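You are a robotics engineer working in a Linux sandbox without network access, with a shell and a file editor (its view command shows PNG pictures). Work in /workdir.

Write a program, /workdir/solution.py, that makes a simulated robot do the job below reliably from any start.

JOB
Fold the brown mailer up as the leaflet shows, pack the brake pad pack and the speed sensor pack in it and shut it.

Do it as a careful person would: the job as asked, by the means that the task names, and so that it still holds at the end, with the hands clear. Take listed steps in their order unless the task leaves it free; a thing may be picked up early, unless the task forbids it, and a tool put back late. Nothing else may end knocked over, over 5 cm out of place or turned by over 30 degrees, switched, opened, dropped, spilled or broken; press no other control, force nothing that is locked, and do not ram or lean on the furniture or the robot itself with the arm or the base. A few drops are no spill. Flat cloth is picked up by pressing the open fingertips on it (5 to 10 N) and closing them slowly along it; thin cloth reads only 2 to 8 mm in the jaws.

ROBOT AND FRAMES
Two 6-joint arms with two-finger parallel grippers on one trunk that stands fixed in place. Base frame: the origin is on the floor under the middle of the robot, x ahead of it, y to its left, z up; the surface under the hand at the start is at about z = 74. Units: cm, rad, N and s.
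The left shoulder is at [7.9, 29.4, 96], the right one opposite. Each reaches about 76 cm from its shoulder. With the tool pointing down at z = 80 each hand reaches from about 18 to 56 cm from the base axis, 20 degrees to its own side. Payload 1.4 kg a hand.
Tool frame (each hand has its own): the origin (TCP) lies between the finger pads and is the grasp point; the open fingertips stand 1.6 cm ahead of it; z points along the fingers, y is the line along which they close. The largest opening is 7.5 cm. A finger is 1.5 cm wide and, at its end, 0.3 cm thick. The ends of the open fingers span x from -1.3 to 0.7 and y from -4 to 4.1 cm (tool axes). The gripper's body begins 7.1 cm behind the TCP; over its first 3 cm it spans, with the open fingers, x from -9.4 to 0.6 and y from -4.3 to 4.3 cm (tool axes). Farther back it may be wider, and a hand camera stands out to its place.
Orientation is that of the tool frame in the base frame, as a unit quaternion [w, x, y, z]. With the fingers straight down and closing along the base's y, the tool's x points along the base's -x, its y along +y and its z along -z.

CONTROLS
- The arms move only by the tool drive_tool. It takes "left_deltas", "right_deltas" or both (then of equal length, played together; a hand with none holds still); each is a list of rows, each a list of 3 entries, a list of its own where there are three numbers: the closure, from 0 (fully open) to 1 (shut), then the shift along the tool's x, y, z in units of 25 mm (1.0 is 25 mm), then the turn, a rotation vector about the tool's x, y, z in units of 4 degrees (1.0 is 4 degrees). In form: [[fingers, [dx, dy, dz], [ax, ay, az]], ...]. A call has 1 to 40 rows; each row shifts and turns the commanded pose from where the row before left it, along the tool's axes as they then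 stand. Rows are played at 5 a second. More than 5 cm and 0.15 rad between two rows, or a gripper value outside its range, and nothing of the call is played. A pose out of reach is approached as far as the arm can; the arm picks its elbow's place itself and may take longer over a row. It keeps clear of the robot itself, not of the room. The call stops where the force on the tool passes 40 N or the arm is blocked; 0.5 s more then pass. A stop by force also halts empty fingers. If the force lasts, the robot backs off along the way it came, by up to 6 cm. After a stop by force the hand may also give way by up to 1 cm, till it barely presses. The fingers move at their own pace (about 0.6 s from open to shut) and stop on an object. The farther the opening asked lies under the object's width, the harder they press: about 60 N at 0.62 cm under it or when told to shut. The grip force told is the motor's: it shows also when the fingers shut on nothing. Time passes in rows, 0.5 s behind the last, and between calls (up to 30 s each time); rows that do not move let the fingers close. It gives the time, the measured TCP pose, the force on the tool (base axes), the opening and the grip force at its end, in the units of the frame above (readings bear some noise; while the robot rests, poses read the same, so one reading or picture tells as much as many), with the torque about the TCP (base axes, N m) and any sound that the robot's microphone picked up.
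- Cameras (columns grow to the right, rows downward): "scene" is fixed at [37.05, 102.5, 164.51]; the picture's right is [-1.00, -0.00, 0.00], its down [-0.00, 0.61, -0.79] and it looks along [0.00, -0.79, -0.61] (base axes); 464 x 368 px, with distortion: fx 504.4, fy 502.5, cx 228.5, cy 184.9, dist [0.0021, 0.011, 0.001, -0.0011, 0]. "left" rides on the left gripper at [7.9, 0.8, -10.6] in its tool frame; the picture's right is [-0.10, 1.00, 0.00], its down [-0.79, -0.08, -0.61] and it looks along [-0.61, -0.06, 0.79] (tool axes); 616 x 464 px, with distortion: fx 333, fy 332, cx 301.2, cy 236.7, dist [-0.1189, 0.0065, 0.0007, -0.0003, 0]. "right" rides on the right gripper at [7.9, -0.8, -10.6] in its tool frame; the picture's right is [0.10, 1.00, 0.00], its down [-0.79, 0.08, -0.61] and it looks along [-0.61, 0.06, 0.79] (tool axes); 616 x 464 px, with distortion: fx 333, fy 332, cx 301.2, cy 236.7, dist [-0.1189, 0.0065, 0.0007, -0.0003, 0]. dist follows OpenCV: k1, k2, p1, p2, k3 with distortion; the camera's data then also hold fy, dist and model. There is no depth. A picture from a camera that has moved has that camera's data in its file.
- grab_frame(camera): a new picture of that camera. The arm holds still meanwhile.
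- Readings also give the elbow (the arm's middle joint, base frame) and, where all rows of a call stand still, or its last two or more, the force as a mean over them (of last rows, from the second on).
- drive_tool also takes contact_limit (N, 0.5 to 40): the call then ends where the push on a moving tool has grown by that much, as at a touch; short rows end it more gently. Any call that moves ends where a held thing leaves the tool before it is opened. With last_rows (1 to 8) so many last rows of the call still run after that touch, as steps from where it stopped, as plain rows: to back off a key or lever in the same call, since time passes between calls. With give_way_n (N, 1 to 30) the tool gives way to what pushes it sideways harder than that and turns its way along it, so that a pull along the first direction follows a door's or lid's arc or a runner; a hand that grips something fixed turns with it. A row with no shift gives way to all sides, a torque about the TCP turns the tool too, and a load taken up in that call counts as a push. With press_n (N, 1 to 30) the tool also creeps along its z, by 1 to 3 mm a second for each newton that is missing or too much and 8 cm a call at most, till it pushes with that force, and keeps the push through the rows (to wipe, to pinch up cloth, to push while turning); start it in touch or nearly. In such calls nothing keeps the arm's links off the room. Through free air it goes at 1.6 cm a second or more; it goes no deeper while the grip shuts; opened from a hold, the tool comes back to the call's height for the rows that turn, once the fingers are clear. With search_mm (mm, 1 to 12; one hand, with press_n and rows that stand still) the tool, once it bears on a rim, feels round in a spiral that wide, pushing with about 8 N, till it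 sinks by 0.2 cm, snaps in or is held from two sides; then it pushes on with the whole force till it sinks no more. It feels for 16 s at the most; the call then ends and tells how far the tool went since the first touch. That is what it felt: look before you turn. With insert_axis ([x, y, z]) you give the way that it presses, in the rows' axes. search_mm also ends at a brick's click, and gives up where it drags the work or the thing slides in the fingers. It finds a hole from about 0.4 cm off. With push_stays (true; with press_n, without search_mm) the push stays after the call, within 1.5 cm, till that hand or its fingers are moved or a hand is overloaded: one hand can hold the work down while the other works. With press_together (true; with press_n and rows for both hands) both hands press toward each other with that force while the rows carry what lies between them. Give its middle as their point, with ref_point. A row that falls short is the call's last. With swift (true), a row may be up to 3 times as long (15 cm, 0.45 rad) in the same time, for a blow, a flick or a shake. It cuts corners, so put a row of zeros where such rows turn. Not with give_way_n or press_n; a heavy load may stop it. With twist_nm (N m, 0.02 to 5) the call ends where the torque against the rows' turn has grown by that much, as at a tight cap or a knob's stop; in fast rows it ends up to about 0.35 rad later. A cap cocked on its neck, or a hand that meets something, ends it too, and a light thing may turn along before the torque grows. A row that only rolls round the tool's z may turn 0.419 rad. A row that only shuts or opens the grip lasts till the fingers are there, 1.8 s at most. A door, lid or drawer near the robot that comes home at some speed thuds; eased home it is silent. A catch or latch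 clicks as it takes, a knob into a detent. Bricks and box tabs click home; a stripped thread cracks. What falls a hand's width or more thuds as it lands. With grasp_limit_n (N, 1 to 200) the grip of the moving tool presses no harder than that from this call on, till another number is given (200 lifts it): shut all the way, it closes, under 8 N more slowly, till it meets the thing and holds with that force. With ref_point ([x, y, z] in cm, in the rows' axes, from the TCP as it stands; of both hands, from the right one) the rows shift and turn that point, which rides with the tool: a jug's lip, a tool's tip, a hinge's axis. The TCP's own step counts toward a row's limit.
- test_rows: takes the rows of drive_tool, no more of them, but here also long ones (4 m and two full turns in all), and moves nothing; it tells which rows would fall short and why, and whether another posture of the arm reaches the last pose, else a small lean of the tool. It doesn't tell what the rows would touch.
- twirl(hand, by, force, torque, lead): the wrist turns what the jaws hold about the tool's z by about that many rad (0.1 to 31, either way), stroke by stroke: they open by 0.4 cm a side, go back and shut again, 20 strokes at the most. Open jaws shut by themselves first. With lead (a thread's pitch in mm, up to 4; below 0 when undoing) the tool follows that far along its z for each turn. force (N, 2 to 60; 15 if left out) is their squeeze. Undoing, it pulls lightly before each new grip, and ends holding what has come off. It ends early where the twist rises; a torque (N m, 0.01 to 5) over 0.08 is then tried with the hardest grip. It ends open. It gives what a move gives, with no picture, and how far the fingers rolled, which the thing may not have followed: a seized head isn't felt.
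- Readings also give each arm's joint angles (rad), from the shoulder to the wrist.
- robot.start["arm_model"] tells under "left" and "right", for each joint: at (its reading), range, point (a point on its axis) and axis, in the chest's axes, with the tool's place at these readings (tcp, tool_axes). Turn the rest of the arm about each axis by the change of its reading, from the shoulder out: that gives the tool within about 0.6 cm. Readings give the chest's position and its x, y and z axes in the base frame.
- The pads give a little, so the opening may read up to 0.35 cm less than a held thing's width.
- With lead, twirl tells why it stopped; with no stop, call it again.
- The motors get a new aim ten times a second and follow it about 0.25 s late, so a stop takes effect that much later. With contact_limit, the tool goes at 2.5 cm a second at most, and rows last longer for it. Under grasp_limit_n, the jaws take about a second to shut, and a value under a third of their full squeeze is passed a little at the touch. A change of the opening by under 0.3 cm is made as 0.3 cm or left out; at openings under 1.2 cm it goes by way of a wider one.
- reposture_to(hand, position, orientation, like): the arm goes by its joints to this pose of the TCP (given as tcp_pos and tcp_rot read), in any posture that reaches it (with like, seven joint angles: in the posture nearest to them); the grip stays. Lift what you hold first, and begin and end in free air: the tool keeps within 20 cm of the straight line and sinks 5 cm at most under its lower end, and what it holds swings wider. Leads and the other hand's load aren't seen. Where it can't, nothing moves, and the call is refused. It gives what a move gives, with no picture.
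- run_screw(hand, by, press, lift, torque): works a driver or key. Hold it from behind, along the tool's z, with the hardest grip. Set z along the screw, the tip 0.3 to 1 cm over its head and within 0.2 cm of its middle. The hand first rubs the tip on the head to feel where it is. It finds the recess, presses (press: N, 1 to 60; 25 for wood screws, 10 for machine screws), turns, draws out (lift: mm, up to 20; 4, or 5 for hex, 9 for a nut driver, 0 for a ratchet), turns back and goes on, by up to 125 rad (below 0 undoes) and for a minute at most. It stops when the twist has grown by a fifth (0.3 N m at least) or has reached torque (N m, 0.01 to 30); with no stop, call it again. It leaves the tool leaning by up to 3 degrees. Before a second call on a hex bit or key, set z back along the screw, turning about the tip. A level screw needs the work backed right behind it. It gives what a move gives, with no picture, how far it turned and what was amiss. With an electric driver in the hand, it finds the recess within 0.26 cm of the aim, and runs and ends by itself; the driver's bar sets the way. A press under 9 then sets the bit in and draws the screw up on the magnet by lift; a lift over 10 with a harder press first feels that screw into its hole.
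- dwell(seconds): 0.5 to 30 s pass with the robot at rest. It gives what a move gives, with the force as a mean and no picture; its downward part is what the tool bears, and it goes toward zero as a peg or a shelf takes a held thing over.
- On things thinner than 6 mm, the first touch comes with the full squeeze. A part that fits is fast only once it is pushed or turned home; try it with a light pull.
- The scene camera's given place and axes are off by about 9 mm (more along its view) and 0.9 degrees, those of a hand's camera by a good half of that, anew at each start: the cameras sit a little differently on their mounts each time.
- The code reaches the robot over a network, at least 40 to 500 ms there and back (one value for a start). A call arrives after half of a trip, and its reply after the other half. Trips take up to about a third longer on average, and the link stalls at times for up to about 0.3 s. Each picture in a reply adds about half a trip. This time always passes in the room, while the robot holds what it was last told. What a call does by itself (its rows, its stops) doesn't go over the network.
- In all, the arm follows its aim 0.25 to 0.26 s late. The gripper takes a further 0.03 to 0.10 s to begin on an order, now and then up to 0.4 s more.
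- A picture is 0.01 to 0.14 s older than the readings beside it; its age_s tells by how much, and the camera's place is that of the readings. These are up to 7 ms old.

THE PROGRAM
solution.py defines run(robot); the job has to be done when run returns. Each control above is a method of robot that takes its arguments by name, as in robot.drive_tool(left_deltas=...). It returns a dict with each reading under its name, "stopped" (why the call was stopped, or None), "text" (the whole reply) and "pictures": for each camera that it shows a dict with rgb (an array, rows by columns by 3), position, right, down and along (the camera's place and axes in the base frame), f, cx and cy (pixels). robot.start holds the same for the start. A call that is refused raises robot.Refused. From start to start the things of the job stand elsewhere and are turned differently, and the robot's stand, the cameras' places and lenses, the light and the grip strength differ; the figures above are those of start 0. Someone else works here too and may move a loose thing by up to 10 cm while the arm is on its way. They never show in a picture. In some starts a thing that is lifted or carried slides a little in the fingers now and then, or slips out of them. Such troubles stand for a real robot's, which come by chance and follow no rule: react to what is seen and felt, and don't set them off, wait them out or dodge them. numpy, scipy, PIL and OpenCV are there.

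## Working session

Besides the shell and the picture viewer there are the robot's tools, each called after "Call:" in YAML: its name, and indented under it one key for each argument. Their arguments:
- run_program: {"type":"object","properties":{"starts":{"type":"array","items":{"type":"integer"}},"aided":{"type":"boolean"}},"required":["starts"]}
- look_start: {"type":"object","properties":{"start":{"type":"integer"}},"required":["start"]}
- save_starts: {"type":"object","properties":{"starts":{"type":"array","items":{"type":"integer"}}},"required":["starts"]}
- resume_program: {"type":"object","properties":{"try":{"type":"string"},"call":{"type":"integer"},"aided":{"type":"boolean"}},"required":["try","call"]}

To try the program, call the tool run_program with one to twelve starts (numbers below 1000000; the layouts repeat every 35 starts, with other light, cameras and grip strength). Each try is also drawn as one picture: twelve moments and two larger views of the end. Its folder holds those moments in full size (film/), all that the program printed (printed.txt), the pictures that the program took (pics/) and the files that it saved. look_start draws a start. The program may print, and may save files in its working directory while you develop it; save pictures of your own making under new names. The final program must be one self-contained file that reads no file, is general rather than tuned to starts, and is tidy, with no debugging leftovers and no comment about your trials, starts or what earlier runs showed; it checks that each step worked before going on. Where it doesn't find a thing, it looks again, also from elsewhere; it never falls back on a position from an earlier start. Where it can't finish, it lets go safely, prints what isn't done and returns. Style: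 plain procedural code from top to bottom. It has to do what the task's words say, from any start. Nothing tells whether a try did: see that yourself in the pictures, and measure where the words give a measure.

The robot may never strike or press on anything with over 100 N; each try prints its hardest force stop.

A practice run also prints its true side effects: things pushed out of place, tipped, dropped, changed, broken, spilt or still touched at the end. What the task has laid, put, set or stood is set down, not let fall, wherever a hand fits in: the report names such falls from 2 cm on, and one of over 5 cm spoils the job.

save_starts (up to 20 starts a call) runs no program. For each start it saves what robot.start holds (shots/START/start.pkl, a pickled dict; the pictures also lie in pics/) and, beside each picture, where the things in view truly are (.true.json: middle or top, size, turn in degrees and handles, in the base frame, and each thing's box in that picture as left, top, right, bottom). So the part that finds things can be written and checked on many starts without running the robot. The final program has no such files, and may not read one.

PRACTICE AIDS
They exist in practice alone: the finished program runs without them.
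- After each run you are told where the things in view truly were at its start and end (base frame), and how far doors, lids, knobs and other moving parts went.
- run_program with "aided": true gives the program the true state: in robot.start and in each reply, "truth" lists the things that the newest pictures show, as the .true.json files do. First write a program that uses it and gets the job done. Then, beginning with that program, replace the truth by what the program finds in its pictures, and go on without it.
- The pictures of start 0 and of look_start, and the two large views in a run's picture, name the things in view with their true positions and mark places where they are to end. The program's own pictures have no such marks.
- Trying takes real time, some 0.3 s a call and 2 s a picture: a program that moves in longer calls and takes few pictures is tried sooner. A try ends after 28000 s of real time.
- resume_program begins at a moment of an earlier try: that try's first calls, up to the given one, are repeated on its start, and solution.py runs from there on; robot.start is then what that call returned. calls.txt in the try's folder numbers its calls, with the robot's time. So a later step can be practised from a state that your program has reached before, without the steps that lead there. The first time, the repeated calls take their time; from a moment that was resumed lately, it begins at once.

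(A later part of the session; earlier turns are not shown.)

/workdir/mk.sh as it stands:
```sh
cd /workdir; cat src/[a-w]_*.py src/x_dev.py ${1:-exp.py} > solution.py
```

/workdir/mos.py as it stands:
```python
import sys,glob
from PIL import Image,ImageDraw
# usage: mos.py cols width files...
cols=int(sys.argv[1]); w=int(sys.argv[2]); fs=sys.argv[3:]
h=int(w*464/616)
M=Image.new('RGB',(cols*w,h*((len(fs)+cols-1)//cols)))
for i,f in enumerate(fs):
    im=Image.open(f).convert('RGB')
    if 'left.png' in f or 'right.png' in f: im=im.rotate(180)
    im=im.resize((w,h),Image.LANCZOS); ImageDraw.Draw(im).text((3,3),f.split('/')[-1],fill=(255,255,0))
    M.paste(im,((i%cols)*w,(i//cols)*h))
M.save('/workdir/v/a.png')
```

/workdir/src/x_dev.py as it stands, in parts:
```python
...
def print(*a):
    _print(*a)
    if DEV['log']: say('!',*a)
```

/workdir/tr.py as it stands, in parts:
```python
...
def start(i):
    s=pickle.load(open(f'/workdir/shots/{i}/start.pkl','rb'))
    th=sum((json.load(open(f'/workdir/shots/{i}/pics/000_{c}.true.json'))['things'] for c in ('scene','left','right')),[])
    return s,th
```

```bash
cd /workdir && ls runs/140_start1017/ runs/140_start1017/film; ls runs/140_start1017/pics | tail -40 | tr '\n' ' '; sed -n 140,170p runs/140_start1017/calls.txt | tr '\n' ';'; cat src/f_cam.py
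```

```text
runs/140_start1017/:
calls.txt
film
film.png
pics
printed.txt
solution.py

runs/140_start1017/film:
00_0s.png
01_18s.png
02_47s.png
03_65s.png
04_96s.png
05_110s.png
06_143s.png
07_172s.png
08_231s.png
09_273s.png
10_344s.png
11_385s.png
139_left.json 139_left.png 141_left.json 141_left.png 143_left.json 143_left.png 147_right.json 147_right.png 149_right.json 149_right.png 152_right.json 152_right.png 154_right.json 154_right.png 157_right.json 157_right.png 160_left.json 160_left.png 161_right.json 161_right.png 169_right.json 169_right.png 189_right.json 189_right.png 209_left.json 209_left.png 210_right.json 210_right.png 214_left.json 214_left.png 216_left.json 216_left.png 218_left.json 218_left.png 222_right.json 222_right.png 224_right.json 224_right.png 226_right.json 226_right.png 140 265.9 s grab_frame;141 267.1 s drive_tool;142 268.0 s drive_tool;143 268.9 s drive_tool;144 269.8 s drive_tool;145 270.7 s drive_tool;146 272.6 s drive_tool;147 274.5 s drive_tool;148 276.2 s drive_tool;149 277.7 s drive_tool;150 279.4 s drive_tool;151 281.1 s drive_tool;152 282.8 s drive_tool;153 284.5 s drive_tool;154 286.2 s drive_tool;155 287.7 s drive_tool;156 290.9 s drive_tool;157 293.4 s drive_tool;158 293.6 s grab_frame;159 295.5 s drive_tool;160 296.4 s drive_tool;161 297.4 s drive_tool;162 298.3 s drive_tool;163 299.2 s drive_tool;164 300.9 s drive_tool;165 306.4 s drive_tool;166 308.1 s drive_tool;167 309.9 s drive_tool;168 312.1 s drive_tool;169 313.6 s drive_tool;170 318.1 s drive_tool;

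# ---------------------------------------------------------------- cameras

BRAKE, SENSOR = "brake pad pack", "speed sensor pack"
PACKS = {BRAKE: np.array([7.5, 4.8, 1.7]), SENSOR: np.array([8.5, 4.5, 1.7])}


def project(view, points):
    d = (np.asarray(points, float) - view["p"]) @ view["R"]
    depth = np.maximum(d[..., 2], 1e-3)
    x, y = d[..., 0] / depth, d[..., 1] / depth
    k1, k2, p1, p2 = view["dist"][:4]
    r2 = np.minimum(x * x + y * y, 2.6)
    k = 1 + k1 * r2 + k2 * r2 * r2
    u = view["f"] * (x * k + 2 * p1 * x * y + p2 * (r2 + 2 * x * x)) + view["cx"]
    v = view["fy"] * (y * k + p1 * (r2 + 2 * y * y) + 2 * p2 * x * y) + view["cy"]
    return np.clip(np.stack([u, v], -1), -1e4, 1e4)


def rays_through(view, uv):
    """The rays through pixels, in the camera's axes."""
    lens = np.array([[view["f"], 0, view["cx"]], [0, view["fy"], view["cy"]], [0, 0, 1.0]])
    flat = cv2.undistortPoints(np.asarray(uv, float).reshape(-1, 1, 2), lens, view["dist"])[:, 0]
    return np.c_[flat, np.ones(len(flat))]


def on_level(view, pixels, height):
    """Where the rays through some pixels come down to a height; those that do not, end far off."""
    rays = rays_through(view, pixels) @ view["R"].T
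    return view["p"] + rays * (max(view["p"][2] - height, 3) / np.maximum(-rays[:, 2:], 0.01))


def sample(image, uv, outside=0.0):
    uv = np.asarray(uv, np.float32)
    if not uv.size:
        return uv[..., 0]
    return cv2.remap(image, uv[..., 0], uv[..., 1], cv2.INTER_LINEAR, borderValue=outside).reshape(uv.shape[:-1])


def mount(hand, errors):
    """The hand camera's place and axes in the tool frame."""
    along = unit([-0.609, -0.059 * SIDE[hand], 0.791])
    R = frame(along, [-0.097 * SIDE[hand], 0.995, 0.0])
    return np.array([7.9, 0.8 * SIDE[hand], -10.6]) + errors[6:9], spin(errors[9:12]) @ R


def camera_pose(view, errors):
    p, R = true_pose(view["hand"], view["q"], view["lag"], errors)
    at, axes = mount(view["hand"], errors)
    return p + R @ at, R @ axes


def arms_in(view):
    """Where the chest, the hand's own fingers and the other arm hide things in a picture."""
    hand, other = view["hand"], S[OTHER[view["hand"]]]
    at, axes = mount(hand, S[hand]["errors"])
    p, R = forward(hand, view["q"])
    own = (dict(view, p=p + R @ at, R=R @ axes), *arm_balls(hand, view["q"], view["opening"]), 0.3, LIMBS[:3])
    others = (view, *arm_balls(OTHER[hand], other["q"] + deflection(other["q"], other["errors"]), other["opening"]), 1.0, LIMBS)
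    (height, width), angles = view["layers"].shape[1:], np.arange(8) * np.pi / 4
    pixels = np.mgrid[2:width:4, 2:height:4].T
    chest = (gap_to_chest(on_level(view, pixels, CHEST[2])) < 1) | (gap_to_chest(on_level(view, pixels, CHEST[2] - 4)) < 1)
    mask = cv2.resize(chest.reshape(pixels.shape[:2]).astype(np.uint8), (width, height), interpolation=cv2.INTER_NEAREST)
    for eye, centres, radii, margin, limbs in (own, others):
        ring = np.c_[np.cos(angles), np.sin(angles)] @ eye["R"][:, :2].T
        for limb in limbs:
            limb = limb[(centres[limb] - eye["p"]) @ eye["R"][:, 2] > 3]
            if len(limb):
                uv = project(eye, centres[limb, None] + (radii[limb, None, None] + margin) * ring)
                cv2.fillConvexPoly(mask, cv2.convexHull(uv.reshape(-1, 2).astype(np.int32)), 1)
    return mask


def layered(picture):
    """A picture as layers of light, yellow and red, with the colour of its brightest part and its camera."""
    image = np.log(cv2.GaussianBlur(np.asarray(picture["rgb"], np.float32), (0, 0), 0.7) + 8)
    layers = np.stack([image.mean(2), image[..., 1] - image[..., 2], image[..., 0] - image[..., 1]])
    coarse = layers[:, ::4, ::4]
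    return {"layers": layers, "white": np.median(coarse[:, coarse[0] >= np.percentile(coarse[0], 85)], axis=1),
            "p": np.array(picture["position"]), "R": np.array([picture["right"], picture["down"], picture["along"]]).T,
            "f": picture["f"], "fy": picture.get("fy", picture["f"]), "cx": picture["cx"], "cy": picture["cy"],
            "dist": np.array(picture.get("dist", [0.0] * 5), float)}


def paints_in(light, yellow, red):
    return {BRAKE: opened((red - yellow > 0.33) & (light > -1.8), 2), SENSOR: opened((yellow < -0.25) & (red < -0.1), 2)}


def scene_view():
    view = layered(listen(S["robot"].grab_frame(camera="scene"))["pictures"]["scene"])
    return dict(view, paints=paints_in(*view["layers"] - view["white"][:, None, None]))


def view_of(hand, picture):
    """A hand camera's picture, with the arm's posture and what the arms hide."""
    arm = S[hand]
    view = dict(layered(picture), hand=hand, q=arm["q"], lag=arm["lag"], opening=arm["opening"])
    arm["whites"].append(view["white"])
    view["p"], view["R"] = camera_pose(view, arm["errors"])
    view["hidden"] = arms_in(view)
    return developed(view)


def developed(view):
    """Sets a view's colours against the table's white, and marks where it shows card."""
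    whites = np.array(S[view["hand"]]["whites"])
    white = np.median(whites[whites[:, 0] > whites[:, 0].max() - 0.4], axis=0)
    light, yellow, red = view["layers"] - white[:, None, None]
    card = np.clip(yellow / 0.3, 0, 1) * ((red > -0.03) & (red < 0.65))
    paints = paints_in(light, yellow, red)
    hidden = np.any([view["hidden"]] + [hull_of(largest(grown(paint, 7))) | grown(paint, 7) for paint in paints.values()], 0)
    clear = (~hidden | (cv2.erode(card, np.ones((3, 3))) > 0.6)).astype(np.float32)
    grid = np.mgrid[4:light.shape[1]:9, 4:light.shape[0]:9].reshape(2, -1).T
    votes = np.clip(3 * sample(card, grid) - 1.5, -0.5, 0.5) * sample(clear, grid)
    view["p"], view["R"] = camera_pose(view, S[view["hand"]]["errors"])
    return dict(view, light=light, yellow=yellow, red=red, card=card, paints=paints, clear=clear,
                rays=rays_through(view, grid[votes != 0]), votes=votes[votes != 0])


def look(hand):
    """A view from a hand's camera, once its arm is at rest."""
    for _ in range(3):
        picture = listen(S["robot"].grab_frame(camera=hand))["pictures"][hand]
        p, R = forward(hand, S[hand]["q"])
        if np.linalg.norm(picture["position"] - p - R @ mount(hand, ERROR_MEAN)[0]) < 0.45:
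            break
        wait(0.6)
    return view_of(hand, picture)


# ---------------------------------------------------------------- following the mailer in the pictures

def bounds_table():
    """The planes that bound the panels (owner, normal, limit), and points along their edges (owner, place, two normals)."""
    planes, edges = [], []
    for k, panel in enumerate(PANELS.values()):
        planes += [(k, *normal, 0, limit) for normal, limit in zip(panel["normals"], panel["limits"])]
        planes += [(k, 0, 0, 1, 2 * MID), (k, 0, 0, -1, 0)]
        for a, b, normal in zip(panel["corners"], np.roll(panel["corners"], -1, 0), panel["normals"]):
            count = int(np.linalg.norm(b - a) / 0.7)
            edges += [(k, *(a + (b - a) * (i + 0.5) / count), MID + face * MID, *normal, 0, 0, 0, face) for i in range(count) for face in (1, -1)]
    return np.array(planes), np.array(edges)


PLANES, EDGES = bounds_table()
LINEAGE = np.eye(len(PANELS))
for _index, _panel in enumerate(PANELS.values()):
    if _panel["parent"]:
        LINEAGE[_index] += LINEAGE[list(PANELS).index(_panel["parent"])]
FOLDS = slice(3, 3 + len(PANELS))
ERRORS = {hand: slice(FOLDS.stop + k * len(ERROR_MEAN), FOLDS.stop + (k + 1) * len(ERROR_MEAN)) for k, hand in enumerate(HANDS)}
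# How far joints and camera may be off in one picture alone, and how far an arm's errors may change between two looks.
JITTER = np.r_[0.001 + 0.5 * BACKLASH, [0.03] * 3, [0.0005] * 3]
DRIFT = np.r_[[0.0015] * 6, [0.0001] * 10, [0.05] * 3, [0.0001] * 3]


def placed(box, folds):
    """The panels' turns and shifts in the base frame."""
    origin, B = box_frame(box)
    places = list(folded(folds).values())[1:]
    return B @ np.array([R for R, _ in places]), origin + np.array([t for _, t in places]) @ B.T


def first_hits(eye, rays, R, t):
    """Which panel each ray from the eye meets first (-1: none), and at what multiple of its length."""
    owner = PLANES[:, 0].astype(int)
    normals = np.einsum("pij,pj->pi", R[owner], PLANES[:, 1:4])
    slope = (normals @ rays.T + 1e-12).astype(np.float32)
    at = (PLANES[:, 4] + ((t[owner] - eye) * normals).sum(1)).astype(np.float32)[:, None] / slope
    spans = [(np.where(slope[owner == k] < 0, at[owner == k], 0).max(0), np.where(slope[owner == k] < 0, 1e9, at[owner == k]).min(0)) for k in range(len(R))]
    depth = np.array([np.where(enter < leave, enter, 1e9) for enter, leave in spans])
    return np.where(depth.min(0) < 1e9, depth.argmin(0), -1), depth.min(0)


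def seen_edges(view, R, t):
    """The points of the panels' edges that should show in a picture."""
    owner = EDGES[:, 0].astype(int)
    points, side, face = np.einsum("nij,nkj->kni", R[owner], EDGES[:, 1:].reshape(-1, 3, 3))
    points = points + t[owner]
    rays, along, uv = points - view["p"], np.cross(side, face), project(view, points)
    out = np.cross(along, rays)
    keep = ((side * rays).sum(1) * (face * rays).sum(1) < 0) & (np.linalg.norm(out, axis=1) > 0.3 * np.linalg.norm(rays, axis=1))
    keep &= (rays @ view["R"][:, 2] > 3) & (sample(view["clear"], uv) > 0.9)
    out *= (np.sign((out * (side + face)).sum(1)) / np.linalg.norm(out, axis=1))[:, None]
    owner, points, rays, along, uv, out = [a[keep] for a in (owner, points, rays, along, uv, out)]
    pixel = rays @ view["R"][:, 2:] / view["f"]
    inside = first_hits(view["p"], rays - 0.7 * pixel * out, R, t)[0]
    outside, beyond = first_hits(view["p"], rays + (3 * pixel + 0.1) * out, R, t)
    level = (np.abs((R[outside, :, 2] * R[owner, :, 2]).sum(1)) > 0.9) & (np.abs(((points - t[outside]) * R[outside, :, 2]).sum(1) - MID) < 0.6)
    keep = (inside == owner) & ((outside < 0) | (~level & ((beyond - 1) * np.linalg.norm(rays, axis=1) > -0.8)))
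    across = (project(view, points + 0.01 * along) - uv)[:, ::-1] * [1, -1]
    across /= np.linalg.norm(across, axis=1)[:, None]
    gain = ((project(view, points + 0.01 * out) - uv) * across).sum(1)[:, None] / 0.01
    edges = dict(owner=owner, points=points, uv=uv, across=across * np.sign(gain), pull=out * np.abs(gain), rim=outside < 0)
    return {key: value[keep] for key, value in edges.items()}


def find_edges(view, edges, span):
    """How many pixels off its place each edge is found within a span, and how plain it is (0 to 1)."""
    steps = np.linspace(-1, 1, 33) * np.reshape(span, (-1, 1))
    half = np.maximum(1.5, np.reshape(span, (-1, 1)) / 16)
    inner, outer = [edges["uv"][:, None] + (steps + shift)[..., None] * edges["across"][:, None] for shift in (-half, half)]
    card, clear = sample(view["card"], inner), sample(view["clear"], 2 * outer - inner) * sample(view["clear"], inner)
    rim = card - sample(view["card"], outer)
    shade = np.abs(sample(view["light"], inner) - sample(view["light"], outer)) * card * sample(view["card"], outer)
    plain = np.where(edges["rim"][:, None], rim, np.tanh(shade / 0.25)) * clear
    best = (plain * np.exp(-np.linspace(-1, 1, 33) ** 2)).argmax(1)[:, None]
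    top, steps = np.take_along_axis(plain, best, 1), np.broadcast_to(steps, plain.shape)
    weight = np.maximum(plain - 0.6 * top, 1e-9) * (np.abs(steps - np.take_along_axis(steps, best, 1)) < 1.6 * half)
    return (weight * steps).sum(1) / weight.sum(1), np.clip(top[:, 0], 0, 1)


def likeness(views, box, folds, fine=True):
    """How well a state of the mailer explains some pictures."""
    R, t = placed(box, folds)
    total = 0.0
    for view in views:
        pick = slice(None, None, 1 if fine else 4)
        total += view["votes"][pick] @ (first_hits(view["p"], view["rays"][pick] @ view["R"].T, R, t)[0] >= 0)
        if fine:
            total += (find_edges(view, seen_edges(view, R, t), 2.5)[1] - 0.4).sum()
    return total


def belief():
    return np.r_[S["box"], [S["folds"][name] for name in PANELS], S["left"]["errors"], S["right"]["errors"]]


def believe(x, spread):
    S.update(box=x[:3].copy(), folds={name: max(angle, -25 * ("ear" in name)) for name, angle in zip(PANELS, x[FOLDS])}, spread=spread)
    for hand in HANDS:
        S[hand]["errors"] = x[ERRORS[hand]].copy()


def slopes(view, errors, edges, box, R, t):
    """How the edges move in a picture with the mailer's pose, its folds and the arm's errors."""
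    pull, points = edges["pull"], edges["points"]
    if "slopes" not in view:
        moved = [camera_pose(view, errors + 1e-4 * e) for e in np.eye(len(errors))]
        view["slopes"] = np.array([np.r_[p - view["p"], unspin(axes @ view["R"].T)] for p, axes in moved]).T / 1e-4
    hinges = t + np.einsum("kij,kj->ki", R, [panel["crease"] for panel in PANELS.values()])
    axes = np.einsum("kij,kj->ki", R, [panel["axis"] for panel in PANELS.values()])
    by_fold = np.einsum("nki,ki->nk", np.cross(points[:, None] - hinges, pull[:, None]), axes) * LINEAGE[edges["owner"]]
    by_heading = np.cross(points - box_frame(box)[0], pull)[:, 2]
    return np.c_[pull[:, :2], np.radians(np.c_[by_heading, by_fold])], -np.c_[pull, np.cross(points - view["p"], pull)] @ view["slopes"]


def fit(views, start, spread):
    """Fits the mailer and the arms' errors to the edges in some pictures, from a belief and its spread.

    Gives the new belief, its spread, and the share of the mailer's outline that was found in its place.
    """
    size = len(start)
    prior = np.diag(np.r_[np.zeros(size), np.tile(JITTER, len(views))] ** 2)
    prior[:size, :size] = spread
    weights, change = np.linalg.inv(prior), np.zeros(len(prior))
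    for shrink in (1, 0.55, 0.3, 0.15, 0.07, 0, 0):
        x = start + change[:size]
        R, t = placed(x[:3], dict(zip(PANELS, x[FOLDS])))
        rows = []
        for k, view in enumerate(views):
            own = slice(size + len(JITTER) * k, size + len(JITTER) * (k + 1))
            errors = x[ERRORS[view["hand"]]].copy()
            errors[:len(JITTER)] += change[own]
            view["p"], view["R"] = camera_pose(view, errors)
            edges = seen_edges(view, R, t)
            J = np.zeros((len(edges["rim"]), len(prior)))
            J[:, :FOLDS.stop], by_error = slopes(view, errors, edges, x[:3], R, t)
            J[:, ERRORS[view["hand"]]], J[:, own] = by_error, by_error[:, :len(JITTER)]
            span = np.maximum(shrink * np.minimum(2.5 * np.sqrt(((J @ prior) * J).sum(1)), 60), 3.5)
            off, plain = find_edges(view, edges, span)
            noise = np.hypot(np.maximum(0.7, span / 4), 0.06 * np.linalg.norm(edges["pull"], axis=1)) * np.where(edges["rim"], 1, 1.8)
            rows.append(np.c_[off, noise, (plain > 0.3) & (edges["rim"] | (span < 8)), edges["rim"], J])
        rows = np.concatenate(rows)
        (off, noise, used, rim), J = rows[:, :4].T, rows[:, 4:]
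        step = np.zeros(len(prior))
        for _ in range(4):
            w = used / (noise ** 2 + (off - J @ step) ** 2) / 4
            information = J.T @ (J * w[:, None]) + weights
            step = np.linalg.solve(information, J.T @ (w * off) - weights @ change)
        change += step
    found = (rim * used * (np.abs(off - J @ step) < 2 * noise)).sum()
    return start + change[:size], np.linalg.inv(information)[:size, :size], (found + 3) / (rim.sum() + 9)


def loosened(stir, worked=()):
    """The belief's spread after the mailer may have been stirred, and some creases have been worked."""
    bends = [0.05 if name in S["fixed"] else 0.2 if name == "base" else stir * min(0.4 + S["folds"][name] / 8, 3) for name in PANELS]
    spread = S["spread"] + np.diag(np.r_[stir * np.array([0.7, 0.7, 2.5]), bends, DRIFT, DRIFT] ** 2)
    for creases in worked:
        together = 10.0 * np.isin(list(PANELS), creases)
        spread[FOLDS, FOLDS] += np.outer(together, together)
    return spread


def fix(angles):
    """Notes creases that can no longer move."""
    S["fixed"].update(angles)
    S["folds"].update(angles)
    for name in angles:
        k = FOLDS.start + list(PANELS).index(name)
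        S["spread"][k] = S["spread"][:, k] = 0


def searched(views, x):
    """The belief with the mailer wherever, near its last place, it covers the most card in some pictures."""
    x, folds = x.copy(), dict(zip(PANELS, x[FOLDS]))
    for step, reach in ((np.array([3.5, 3.5, 15]), (4, 4, 2)), (np.array([1.2, 1.2, 5]), (2, 2, 2))):
        boxes = x[:3] + step * (np.array(list(np.ndindex(*[2 * n + 1 for n in reach]))) - reach)
        x[:3] = max(boxes, key=lambda box: likeness(views, box, folds, fine=False))
    return x


def track(views, worked=None, stir=1.0):
    """Updates the belief from some pictures; each crease that was worked is sought among some angles. Says whether they fit."""
    worked = {creases: angles for creases, angles in (worked or {}).items() if creases not in S["fixed"]}
    start, spread = belief(), loosened(stir, worked)
    for lost in (False, True):
        if lost:
            for view in views:
                view["p"], view["R"] = camera_pose(view, S[view["hand"]]["errors"])
            start, spread = searched(views, start), loosened(2.0, worked)
        x, after, share = fit(views, start, spread)
        if any(len(angles) for angles in worked.values()):
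            folds = dict(zip(PANELS, x[FOLDS]))
            for creases, angles in worked.items():
                names = np.atleast_1d(creases).tolist()
                trials = [folds] + [dict(folds, **dict(zip(names, np.broadcast_to(angle, len(names))))) for angle in angles]
                folds = max(trials, key=lambda trial: likeness(views, x[:3], trial))
            x, after, share = fit(views, np.r_[x[:3], list(folds.values()), start[FOLDS.stop:]], spread)
        S["share"] = share
        if share > 0.6:
            believe(x, after)
            return True
    return False


FINGER_ENDS = np.array([[0.45, -3.9, TIP], [0.45, 3.9, TIP]])


def fit_fingers(hand, views):
    """Corrects the camera's place on a hand by where the open fingers end in its pictures, in which only they stay dark."""
    def ends_at(errors):
        return project(dict(views[0], **dict(zip("pR", mount(hand, errors)))), FINGER_ENDS).ravel()

    gray, ends = np.exp(np.percentile([view["light"] for view in views], 90, axis=0)).astype(np.float32), []
    for u, v in ends_at(ERROR_MEAN).reshape(2, 2).astype(int):
        patch = cv2.resize(gray[v - 55:v + 75, u - 55:u + 55], None, fx=4, fy=4)
        ground, finger = np.percentile(patch, [70, 4])
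        mask = cv2.morphologyEx((patch < finger + 0.45 * (ground - finger)).astype(np.uint8), cv2.MORPH_OPEN, np.ones((9, 9)))
        _, labels, stats, _ = cv2.connectedComponentsWithStats(mask)
        rows, columns = np.nonzero(labels == 1 + stats[1:, 4].argmax())
        ends += [u - 55.5 + (columns[rows < rows.min() + 10].mean() + 0.5) / 4, v - 55.5 + rows.min() / 4]
    errors, spread, J = S[hand]["errors"], S["spread"], np.zeros((4, len(S["spread"])))
    J[:, ERRORS[hand]] = np.array([ends_at(errors + 1e-4 * e) - ends_at(errors) for e in np.eye(len(errors))]).T / 1e-4
    gain = spread @ J.T @ np.linalg.inv(J @ spread @ J.T + 0.6 ** 2 * np.eye(4))
    believe(belief() + gain @ (ends - ends_at(errors)), spread - gain @ J @ spread)
```

```bash
cd /workdir && cat src/x_dev.py; cat off.py
```

```text
import pickle, time, copy
np.set_printoptions(precision=1, suppress=True, linewidth=200)
NAMES={'front wall':'front','back wall':'back','lid':'lid','tuck flap':'tuck'}
for w,m in (('right','+'),('left','-')):
    NAMES.update({w+' front ear':'front ear'+m,w+' back ear':'back ear'+m,w+' lid wing':'wing'+m,w+' outer wall':'outer'+m,w+' wall top':'top'+m,w+' inner wall':'inner'+m})
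DEV={'log':None,'adopt':False,'scene':False,'n':0}
def say(*a):
    line=' '.join(str(x) for x in ('t%.0f'%S['reply']['t'],)+a)
    if DEV['log']: DEV['log'].write(line+'\n'); DEV['log'].flush()
    else: print(line)
def dev_reply(reply):
    if DEV['log']:
        with open('trace.pkl','ab') as f: pickle.dump(dict(n=S['robot'].n,t=reply['t'],stopped=reply['stopped'],box=S['box'].copy(),**{h:dict(q=S[h]['q'].copy(),aim=S[h]['aim'].copy(),tip=to_mailer(pose_of(h)[0]),want=S[h]['force'].copy(),F=np.array(reply[h+'_wrist_force']),M=np.array(reply[h+'_ft_torque']),op=S[h]['opening'],asked=S[h]['asked'],sq=S[h]['squeeze']) for h in HANDS}),f)
    if reply['stopped'] or 'out of reach' in reply['text']:
        say('STOP',(reply['stopped'] or '').split(';')[0][11:90],[l[-110:] for l in reply['text'].split('\n') if 'reach' in l] or '')
        if 'left the tool' not in (reply['stopped'] or ''):
            h='left' if 'left hand' in (reply['stopped'] or '') else 'right'
            say('  at',h,pose_of(h)[0],to_mailer(pose_of(h)[0]),'q',S[h]['q'],'F',np.array(reply[h+'_wrist_force']),'want',S[h]['force'][:3],(reply['stopped'] or '')[85:300])
    if reply.get('heard'): say('HEARD',reply['heard'])
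def ang(R): return 'tilt%.0f az%.0f'%(np.degrees(np.arccos(np.clip(-R[2,2],-1,1))),np.degrees(np.arctan2(R[1,2],R[0,2])))
def dev_plan(p):
    o=p.get('other')
    if 'reply' in S: say('plan',p['hand'],'%.2f'%p['score'],p['shift'],ang(p['axes']),'| %s %s'%(o['shift'],ang(o['axes'])) if o and 'axes' in o else '')
def dev_travel(hand,n,m):
    if m<0: say('travel',hand,n,'%.2f'%m)
def dev_miss(h,goal,miss):
    e=np.linalg.norm(pose_of(h)[0]-goal['tip']); DEV.setdefault('miss',[]).append(e)
    if e>1.3 or S.get('misses'): say('miss',h[0],'%.2f'%e,(miss*1e3).round(),np.degrees(S[h]['q']).round())
def dev_note(*a): say(*a)
def dev_step(what): mark(what)
def read_truth(r):
    return {t['name'].replace('brown mailer ','').replace('brown mailer','base'):t for t in r.get('truth') or []}
def rep(h,tag=''):
    o,B=box_frame(S['box']); a=S[h]
    say(tag,h[0],'tip',to_mailer(pose_of(h)[0]),'F',B.T@S['reply'][h+'_wrist_force'],'op',a['opening'],a['squeeze'])
_settle=settle
def settle(h,goal,*a,**k):
    if S.get('verbose',0)>1 and S.get('only',h)==h: say('   before settle',to_mailer(pose_of(h)[0])-to_mailer(goal['tip']))
    _settle(h,goal,*a,**k)
def dev_stop(h,goal):
    if S.get('verbose') and S.get('only',h)==h:
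        rep(h,'%s'%to_mailer(goal['tip']))
        if (S['verbose']>2 or S.get('cam')) and (goal.get('touch') or goal.get('grip')): peek(cams=S.get('cam',(h,)))
class Counted:
    def __init__(s,robot,n=0): s.r=robot; s.last=robot.start; s.n=n; s.start=robot.start; s.Refused=robot.Refused
    def __getattr__(s,name):
        def call(**k):
            s.n+=1
            s.last=getattr(s.r,name)(**k)
            return s.last
        return call
def snapshot(): return copy.deepcopy({k:v for k,v in S.items() if k not in('robot','reply')})
def mark(tag):
    say('MARK',tag,'call',S['robot'].n)
    pickle.dump(snapshot(),open('state_%d.pkl'%S['robot'].n,'wb'))
def run_dir(run):
    import glob
    return glob.glob('/workdir/runs/%s'%(run if isinstance(run,str) else '%03d_*'%run))[0]
def resume(robot,run,call):
    S.clear(); S.update(pickle.load(open(run_dir(run)+'/state_%d.pkl'%call,'rb')))
    S['robot']=Counted(robot,call); S['reply']=dict(robot.start); S.setdefault('fixed',{}); [S[h].setdefault('outmost',2.) for h in HANDS]; S['attempt']=0; S['verbose']=0; S.pop('only',0); S.pop('cam',0); DEV['log']=open('log.txt','w')
    old={h:S[h]['q'].copy() for h in HANDS}; wait(0.5)
    if max(np.abs(old[h]-S[h]['q']).max() for h in HANDS)>.015: say('REPLAY DIFFERS',[(S[h]['q']-old[h])*1e3 for h in HANDS])
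def begin(robot):
    set_up(Counted(robot)); DEV['log']=open('log.txt','w')
CENTRES={'base':(0,0),'lid':(0,16.94),'tuck':(0,24.97),'back':(0,8.55),'front':(0,-8.5)}
for s_,m in ((1,'+'),(-1,'-')): CENTRES.update({n+m:(s_*x,y) for n,(x,y) in {'wing':(10.31,17.04),'front ear':(11.47,-8.42),'back ear':(11.47,8.45),'outer':(12.22,0),'top':(15.46,0),'inner':(18.57,0)}.items()})
def true_state(T,folds,box):
    folds=dict(folds); known={NAMES[n]:t['now'] for n,t in T.items() if n in NAMES}; folds.update(known)
    pts={NAMES.get(n,n):np.array(t['centre']) for n,t in T.items() if n in NAMES or n=='base'}
    free=[n for n in folds if n not in known]; x0=np.array([folds[n] for n in free])
    if 'base' in T: box=np.r_[T['base']['centre'][:2],box[2]+wrap(T['base']['yaw']-box[2])]
    def res(x):
        o,B=box_frame(x[:3]); pl=folded(dict(folds,**dict(zip(free,x[3:]))))
        return np.concatenate([o+B@(pl[n][0]@np.r_[CENTRES[n],MID]+pl[n][1])-p for n,p in pts.items()]+[(x[3:]-x0)*.002,(x[:3]-box)*.002])
    r=least_squares(res,np.r_[box,x0]); folds.update(zip(free,r.x[3:]))
    if abs(folds['base'])<.8: folds['base']=0.
    return r.x[:3],folds,np.abs(r.fun).max()
def short(n): return n.replace('front ear','fe').replace('back ear','be')
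def show(folds): return ' '.join('%s=%.0f'%(short(n),a) for n,a in folds.items() if abs(a)>1.5)
def peek(tag='',cams=('scene',),quiet=False):
    T={}
    for c in cams: T.update(read_truth(S['robot'].grab_frame(camera=c)))
    box,folds,e=true_state(T,S['folds'],S['box'])
    if not quiet: say('  TRUE',tag,box,show({n+'?'*(n!='base' and n not in [NAMES.get(k) for k in T]):a for n,a in folds.items() if tag or abs(a-S.get('shown',FLAT)[n])>1.5}))
    if not quiet: S['shown']={n:a if tag or abs(a-S.get('shown',FLAT)[n])>1.5 else S.get('shown',FLAT)[n] for n,a in folds.items()}
    return box,folds
_view_of=view_of
def view_of(hand,picture):
    raw=dict(hand=hand,picture=dict(picture,rgb=cv2.imencode('.png',np.asarray(picture['rgb']))[1]),arms={h:{k:S[h][k] for k in('q','lag','opening')} for h in HANDS},truth=getattr(S['robot'],'last',{}).get('truth'),t=S['reply']['t'],call=S['robot'].n)
    v=_view_of(hand,picture); v['raw']=raw; return v
def cook(raw):
    for h in HANDS: S[h].update(raw['arms'][h])
    v=_view_of(raw['hand'],dict(raw['picture'],rgb=cv2.imdecode(raw['picture']['rgb'],1))); v['raw']=raw; return v
def compare(T,worked=()):
    if not T: return ''
    box,folds,e=true_state(T,S['folds'],S['box']); known=[NAMES[n] for n in T if n in NAMES]+['base']; wk=[n for k in worked or () for n in np.atleast_1d(k)]
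    d=S['box']-box; d[2]=wrap(d[2])
    return 'err%s %s'%(d,' '.join('%s=%.0f/%.0f'%(short(n),S['folds'][n],folds[n]) for n in known if abs(S['folds'][n]-folds[n])>3 or n in wk and len(wk)<5))
_track=track
def track(views,worked=None,stir=1.0):
    before=snapshot(); t0=time.process_time(); ok=_track(views,worked,stir); T={}
    for v in views: T.update(read_truth(v['raw']))
    if DEV['scene']: T.update(read_truth(S['robot'].grab_frame(camera='scene')))
    if DEV['log']:
        for k in ('inside','apart'): before.pop(k)
        pickle.dump(dict(S=before,raws=[v['raw'] for v in views],worked=worked,stir=stir,T=T),open('obs_%04d.pkl'%S['robot'].n,'wb'))
    say(' obs%d'%S['robot'].n,''.join(v['hand'][0] for v in views),'%.2f'%S['share'],'' if ok else 'LOST',S['box'],compare(T,worked) or ' '.join('%s=%.0f'%(short(n),S['folds'][n]) for k in worked or () for n in np.atleast_1d(k)),'cpu%.0f'%(time.process_time()-t0) if time.process_time()-t0>2 else '')
    return ok
_note_pack=note_pack
def note_pack(name,views):
    ok=_note_pack(name,views); T={}
    for v in views: T.update(read_truth(v['raw']))
    p=S['packs'].get(name)
    say(' pack',name[:5],(p['at'],round(p['yaw']),p['size'][2],round(p['miss'],2)) if ok else 'LOST',(T[name]['centre'],T[name]['yaw']) if name in T else '')
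    return ok
def stages(first,last=99):
    try:
        for st in STAGES[first:last+1]:
            st(); say('DONE',st.__name__,show(S['folds'])); mark(st.__name__)
    except Hitch as e:
        say('GAVE UP',e); print('GAVE UP',e); hands_off()
    withdraw()
_print=print
def print(*a):
    _print(*a)
    if DEV['log']: say('!',*a)
import glob
exec(compile(''.join(open(f).read() for f in sorted(glob.glob('/workdir/src/[a-w]_*.py'))+['/workdir/src/x_dev.py']),'all','exec'))
def play(aims,**o):
    for h,s in aims.items():
        a=S[h]; a['aim'],a['asked']=s[-1]; a['opening']=a['asked']; a['q']=S[h].get('last',a['aim']); a['lag']=np.zeros(6)
    S['reply']['t']+=.2*max(len(s) for s in aims.values())+.7
    return True
_af=against_friction
def against_friction(hand,route):
    S[hand]['last']=route[-1][0]; return _af(hand,route)
def settle(*a,**k): pass
def wait(s): pass
def mark(*a): pass
def look(hand): return {'hand':hand}
def developed(v): return v
def track(*a,**k): return True
def sight_pack(*a,**k): return {'miss':9}
def note_pack(name,views):
    S['packs'][name]=dict(S['true'][name]); return True
_cp=carry_pack
def carry_pack(name,plan,half,goal,height):
    for h in HANDS: S[h]['squeeze']=50
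    _cp(name,plan,half,goal,height)
    S['true'][name].update(at=to_room([goal[0],goal[1],goal[3]]),yaw=goal[2]+S['box'][2]); say('carried',name[:5],S['true'][name]['at'])
_pp=draw_nearer
def draw_nearer(name):
    p=S['true'][name]; _pp(name); h='left' if p['at'][1]>0 else 'right'; t=np.array([36,22*SIDE[h],TABLE])-p['at']; p['at']=p['at']+t*min(1,11/np.linalg.norm(t)); say('pulled',name[:5],p['at'])
_go=go
def go(plan,way):
    _go(plan,way)
    if way and way[-1]['opening']<1.1 and way[-1]['opening']>.8: S['clicks']=1
def layout(n):
    import json
    class R: start=pickle.load(open('/workdir/shots/%d/start.pkl'%n,'rb'))
    set_up(R); S['reply']=dict(S['reply']); S['robot']=Fake(); T={}
    for f in glob.glob('/workdir/shots/%d/pics/*.true.json'%n):
        d=json.load(open(f))
        for t in (d if isinstance(d,list) else d.get('things',[])): T[t['name']]=t
    S['true']={k:dict(at=np.r_[T[k]['centre'][:2],TABLE],yaw=T[k]['yaw'],size=PACKS[k]) for k in PACKS}
    S['packs']=copy.deepcopy(S['true']); S['box']=np.r_[T['brown mailer']['centre'][:2],T['brown mailer']['yaw']]
    m=glob.glob('/workdir/maps/%d.pkl'%n)
    if m: S['inside'],S['apart']=pickle.load(open(m[0],'rb'))
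    else: S['inside']=GRID[...,0]-22
def survey(): pass
def state(run,call):
    S.clear(); S.update(pickle.load(open(run_dir(run)+'/state_%d.pkl'%call,'rb'))); S['reply']={'t':0}; S.setdefault('fixed',{}); [S[h].setdefault('outmost',2.) for h in HANDS]; S['attempt']=0; S['verbose']=0; S.pop('only',0); S.pop('cam',0); S['robot']=Fake(); S['true']=copy.deepcopy(S['packs'])
_choose=choose
def choose(way,options,*a,**k):
    try: return _choose(way,options,*a,**k)
    except Hitch:
        if S.get('why',1):
            for h in HANDS: print(' why',h,'each',[len(rate(h,[s],options,999)) for s in way],'cum',[len(rate(h,way[:i+1],options,999)) for i in range(len(way))],'other',len(rate(OTHER[h],a[0],a[1],999)) if a and a[0] else '')
        raise
class Fake:
    n=0; start={'t':0}
    def grab_frame(s,**k): return {}
def resume(robot,run,call): state(run,call); S['robot']=Fake()
def peek(*a,**k): return S['box'],S['folds']
def rep(*a,**k): pass
class Planned(Exception): pass
def score_of(f,n=1):
    """scores of the first n plans that f makes"""
    global dev_plan
    import copy
    got=[]; old=dev_plan; keep=copy.deepcopy({k:v for k,v in S.items() if k!='robot'}); S['why']=0
    def dev_plan(p):
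        got.append(p)
        if len(got)>=n: raise Planned
    try: f()
    except (Planned,Hitch): pass
    dev_plan=old; S.pop('hold',None); S.update(keep)
    return got
def explain(hand,way,options,top=2):
    """per stop: joint room, body gap, card clearance (and which) for the best options"""
    res=[]
    for o in options:
        row=[]
        for s in in_room(dict(axes=o[0],shift=o[2] if len(o)>2 else np.zeros(3)),way):
            q,room=inverse(hand,s['tip']-TIP*s['R'][:,2],s['R'])
            row.append((q,(room-.03)/.15,(gap_to_body(hand,q)-.8-np.linalg.norm(s['force'])/8)/2.5,s))
        if min(min(r[1],r[2]) for r in row)<-1.5: continue
        cl=[clearance(*arm_balls(hand,r[0],r[3]['opening']),r[3]) for r in row]
        res.append((min(min(r[1],r[2],c) for r,c in zip(row,cl)),o,row,cl))
    for sc,o,row,cl in sorted(res,key=lambda r:-r[0])[:top]:
        out=[]
        for k,(r,c) in enumerate(zip(row,cl)):
            if min(r[1],r[2],c)<max(sc+.3,.5):
                if c<min(r[1],r[2]):
                    C,rad=arm_balls(hand,r[0],r[3]['opening']); at=r[3]; worst=(9,)
                    for n in list(PANELS):
                        if n in at.get('grip',()) or n in at.get('touch',()) or n in at.get('clasp',()): continue
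                        g=dict(gaps_to_card(to_mailer(C,at.get('box')),dict(S['folds'],**at.get('folds',{}))))[n]-rad
                        if n in SWAYING: g=g-at.get('sway',.1)*np.maximum(C[:,2]-77,0)
                        g=g/np.where(np.arange(len(rad))<FINGERS,.5,1.3); i=g.argmin()
                        worst=min(worst,(g[i],n,'fing' if i<FINGERS else 'body' if i<FINGERS+14 else 'cam' if i<FINGERS+17 else 'arm'))
                    out.append('%d:%.1f %s'%(k,c,'/'.join(worst[1:]) if worst[0]<c+.05 else 'touched/table'))
                else: out.append('%d:%s%.1f'%(k,'joint' if r[1]<r[2] else 'chest',min(r[1],r[2]))+(' q%s'%r[0][3:].round(1) if r[1]<r[2] else ''))
        print(' %s %.2f %s |'%(hand,sc,ang(o[0])),'; '.join(out))
def why(f,top=2):
    global choose
    old=choose
    def choose(way,options,ow=None,oo=None,hands=HANDS):
        for h in hands: explain(h,way,options,top)
        if ow:
            print(' other:')
            for h in hands: explain(OTHER[h],ow,oo,1)
        raise Planned
    try: f()
    except Planned: pass
    choose=old
print=_print
```

```bash
cd /workdir && python3 mos.py 3 420 runs/140_start1017/pics/{169_right,189_right,209_left,210_right,214_left,222_right}.png runs/140_start1017/film/{09_273s,10_344s}.png; cat > exp.py <<'E'
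def run(robot):
    print(robot.start['text'][:1500])
E
sh mk.sh
```

```text
(no output)
```

Call:
resume_program:
  try: "140_start1017"
  call: 169
  aided: true

```text
start 1017: the program ran to its end; ended at 314 s after 0 calls; force stops 1, the hardest at 40 N; side effects: mailer front is still touched; picture: runs/141_start1017/film.png
truly, at the start (base frame, cm): brown mailer middle [52.5, -7.0, 74.1], turned 73.0 degrees; brake pad pack middle [43.0, 28.3, 74.8], turned -77.0 degrees; brown mailer inside top [52.1, -6.9, 74.3], turned 73.0 degrees; speed sensor pack middle [32.5, -28.8, 74.8], turned -44.0 degrees; brown mailer left lid wing middle [33.1, -11.8, 74.1], turned to 0.0 degrees (shut 90.0, open 0.0); brown mailer right lid wing middle [39.3, 7.9, 74.1], turned to 0.0 degrees (shut 90.0, open 0.0); brown mailer tuck flap middle [28.6, 0.4, 74.1], turned to -0.0 degrees (shut 90.0, open 0.0); brown mailer left back ear middle [41.0, -15.5, 74.1], turned to 0.0 degrees (shut 90.0, open 0.0); brown mailer lid middle [36.3, -2.0, 74.1], turned to -0.0 degrees (shut 90.0, open 0.0); brown mailer back wall middle [44.3, -4.5, 74.1], turned to -0.0 degrees (shut 90.0, open 0.0); brown mailer right back ear middle [47.9, 6.4, 74.1], turned to 0.0 degrees (shut 90.0, open 0.0); brown mailer left outer wall middle [48.8, -18.7, 74.1], turned to -0.0 degrees (shut 90.0, open 0.0); brown mailer left wall top middle [47.8, -21.8, 74.1], turned to 0.0 degrees (shut 90.0, open 0.0); brown mailer left inner wall middle [46.9, -24.8, 74.1], turned to 0.0 degrees (shut 90.0, open 0.0); brown mailer right outer wall middle [56.1, 4.7, 74.1], turned to -0.0 degrees (shut 90.0, open 0.0); brown mailer right wall top middle [57.1, 7.7, 74.1], turned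 to 0.0 degrees (shut 90.0, open 0.0)
truly, at the end (base frame, cm): brown mailer middle [39.0, 0.5, 79.7], turned 27.0 degrees; brake pad pack middle [39.6, 42.0, 74.8], turned -161.0 degrees; brown mailer inside top [38.9, 0.7, 79.4], turned 27.0 degrees; speed sensor pack middle [40.0, -41.7, 74.8], turned -19.0 degrees; brown mailer front wall middle [39.4, -0.3, 88.2], turned to 4.2 degrees (shut 90.0, open 0.0); brown mailer back wall middle [37.3, 3.8, 74.1], turned to 82.2 degrees (shut 90.0, open 0.0); brown mailer right outer wall middle [49.8, 6.2, 79.8], turned to 1.0 degrees (shut 90.0, open 0.0); brown mailer right back ear middle [47.5, 8.9, 74.2], turned to 1.3 degrees (shut 90.0, open 0.0); brown mailer left front ear middle [29.2, -5.6, 88.1], turned to 0.0 degrees (shut 90.0, open 0.0); brown mailer right front ear middle [49.6, 4.9, 88.1], turned to 0.0 degrees (shut 90.0, open 0.0); brown mailer lid middle [33.4, 11.3, 74.2], turned to 0.1 degrees (shut 90.0, open 0.0); brown mailer right wall top middle [52.7, 7.7, 79.8], turned to -0.0 degrees (shut 90.0, open 0.0); brown mailer right lid wing middle [42.6, 16.1, 74.2], turned to 0.6 degrees (shut 90.0, open 0.0); brown mailer right inner wall middle [55.5, 9.2, 79.8], turned to -0.0 degrees (shut 90.0, open 0.0); brown mailer left outer wall middle [28.0, -5.0, 79.8], turned to 1.2 degrees (shut 90.0, open 0.0); brown mailer left back ear middle [27.1, -1.6, 74.2], turned to 1.0 degrees (shut 90.0, open 0.0)
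truly, parts that move: brown mailer left lid wing turns from 90 (shut) to 0 (open) degrees: 0 at the start, 0 to 0.1 on the way, 0.1 at the end; brown mailer right lid wing turns from 90 (shut) to 0 (open) degrees: 0 at the start, 0 to 0.6 on the way, 0.6 at the end; brown mailer tuck flap turns from 90 (shut) to 0 (open) degrees: -0 at the start, -0 to 0.2 on the way, 0.1 at the end; brown mailer left back ear turns from 90 (shut) to 0 (open) degrees: 0 at the start, 0 to 1 on the way, 1 at the end; brown mailer lid turns from 90 (shut) to 0 (open) degrees: -0 at the start, -0 to 1.3 on the way, 0.1 at the end; brown mailer back wall turns from 90 (shut) to 0 (open) degrees: -0 at the start, -0 to 82.4 on the way, 82.2 at the end; brown mailer right back ear turns from 90 (shut) to 0 (open) degrees: 0 at the start, -0.2 to 1.3 on the way, 1.3 at the end; brown mailer left outer wall turns from 90 (shut) to 0 (open) degrees: -0 at the start, -0 to 2.1 on the way, 1.2 at the end
t: 313.6
left_tcp_pos: [41.01, 6.53, 81.2]
left_tcp_rot: [-0.067, -0.209, 0.952, -0.213]
left_wrist_force: [-0.4, -0.5, -3.9]
left_ft_torque: [-0.11, -0.01, 0.06]
left_opening: 0.0
left_finger_force: 0.1
left_joint angles: [0.354, 0.735, 0.0, 1.618, 0.661, 1.136, 0.813]
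left_elbow: [24.49, 23.21, 115.61]
right_tcp_pos: [38.6, 0.21, 88.95]
right_tcp_rot: [0.162, -0.21, 0.961, 0.082]
right_wrist_force: [6.0, 1.7, 8.7]
right_ft_torque: [-0.01, 0.15, -0.09]
right_opening: 0.22
right_finger_force: 54.8
right_joint angles: [0.724, 0.527, 0.0, 1.522, 0.73, 1.583, 0.29]
right_elbow: [17.4, -19.89, 118.81]
left joints allow a turn about the tool's z of: [1.396, -1.222]
chest position: [0.02, 0.02, 95.98]
chest axes: [[1.0, 0.0, 0.0], [0.0, 1.0, 0.0], [0.0, 0.0, 1.0]]
stops so far: 1, the hardest at 40 N
```

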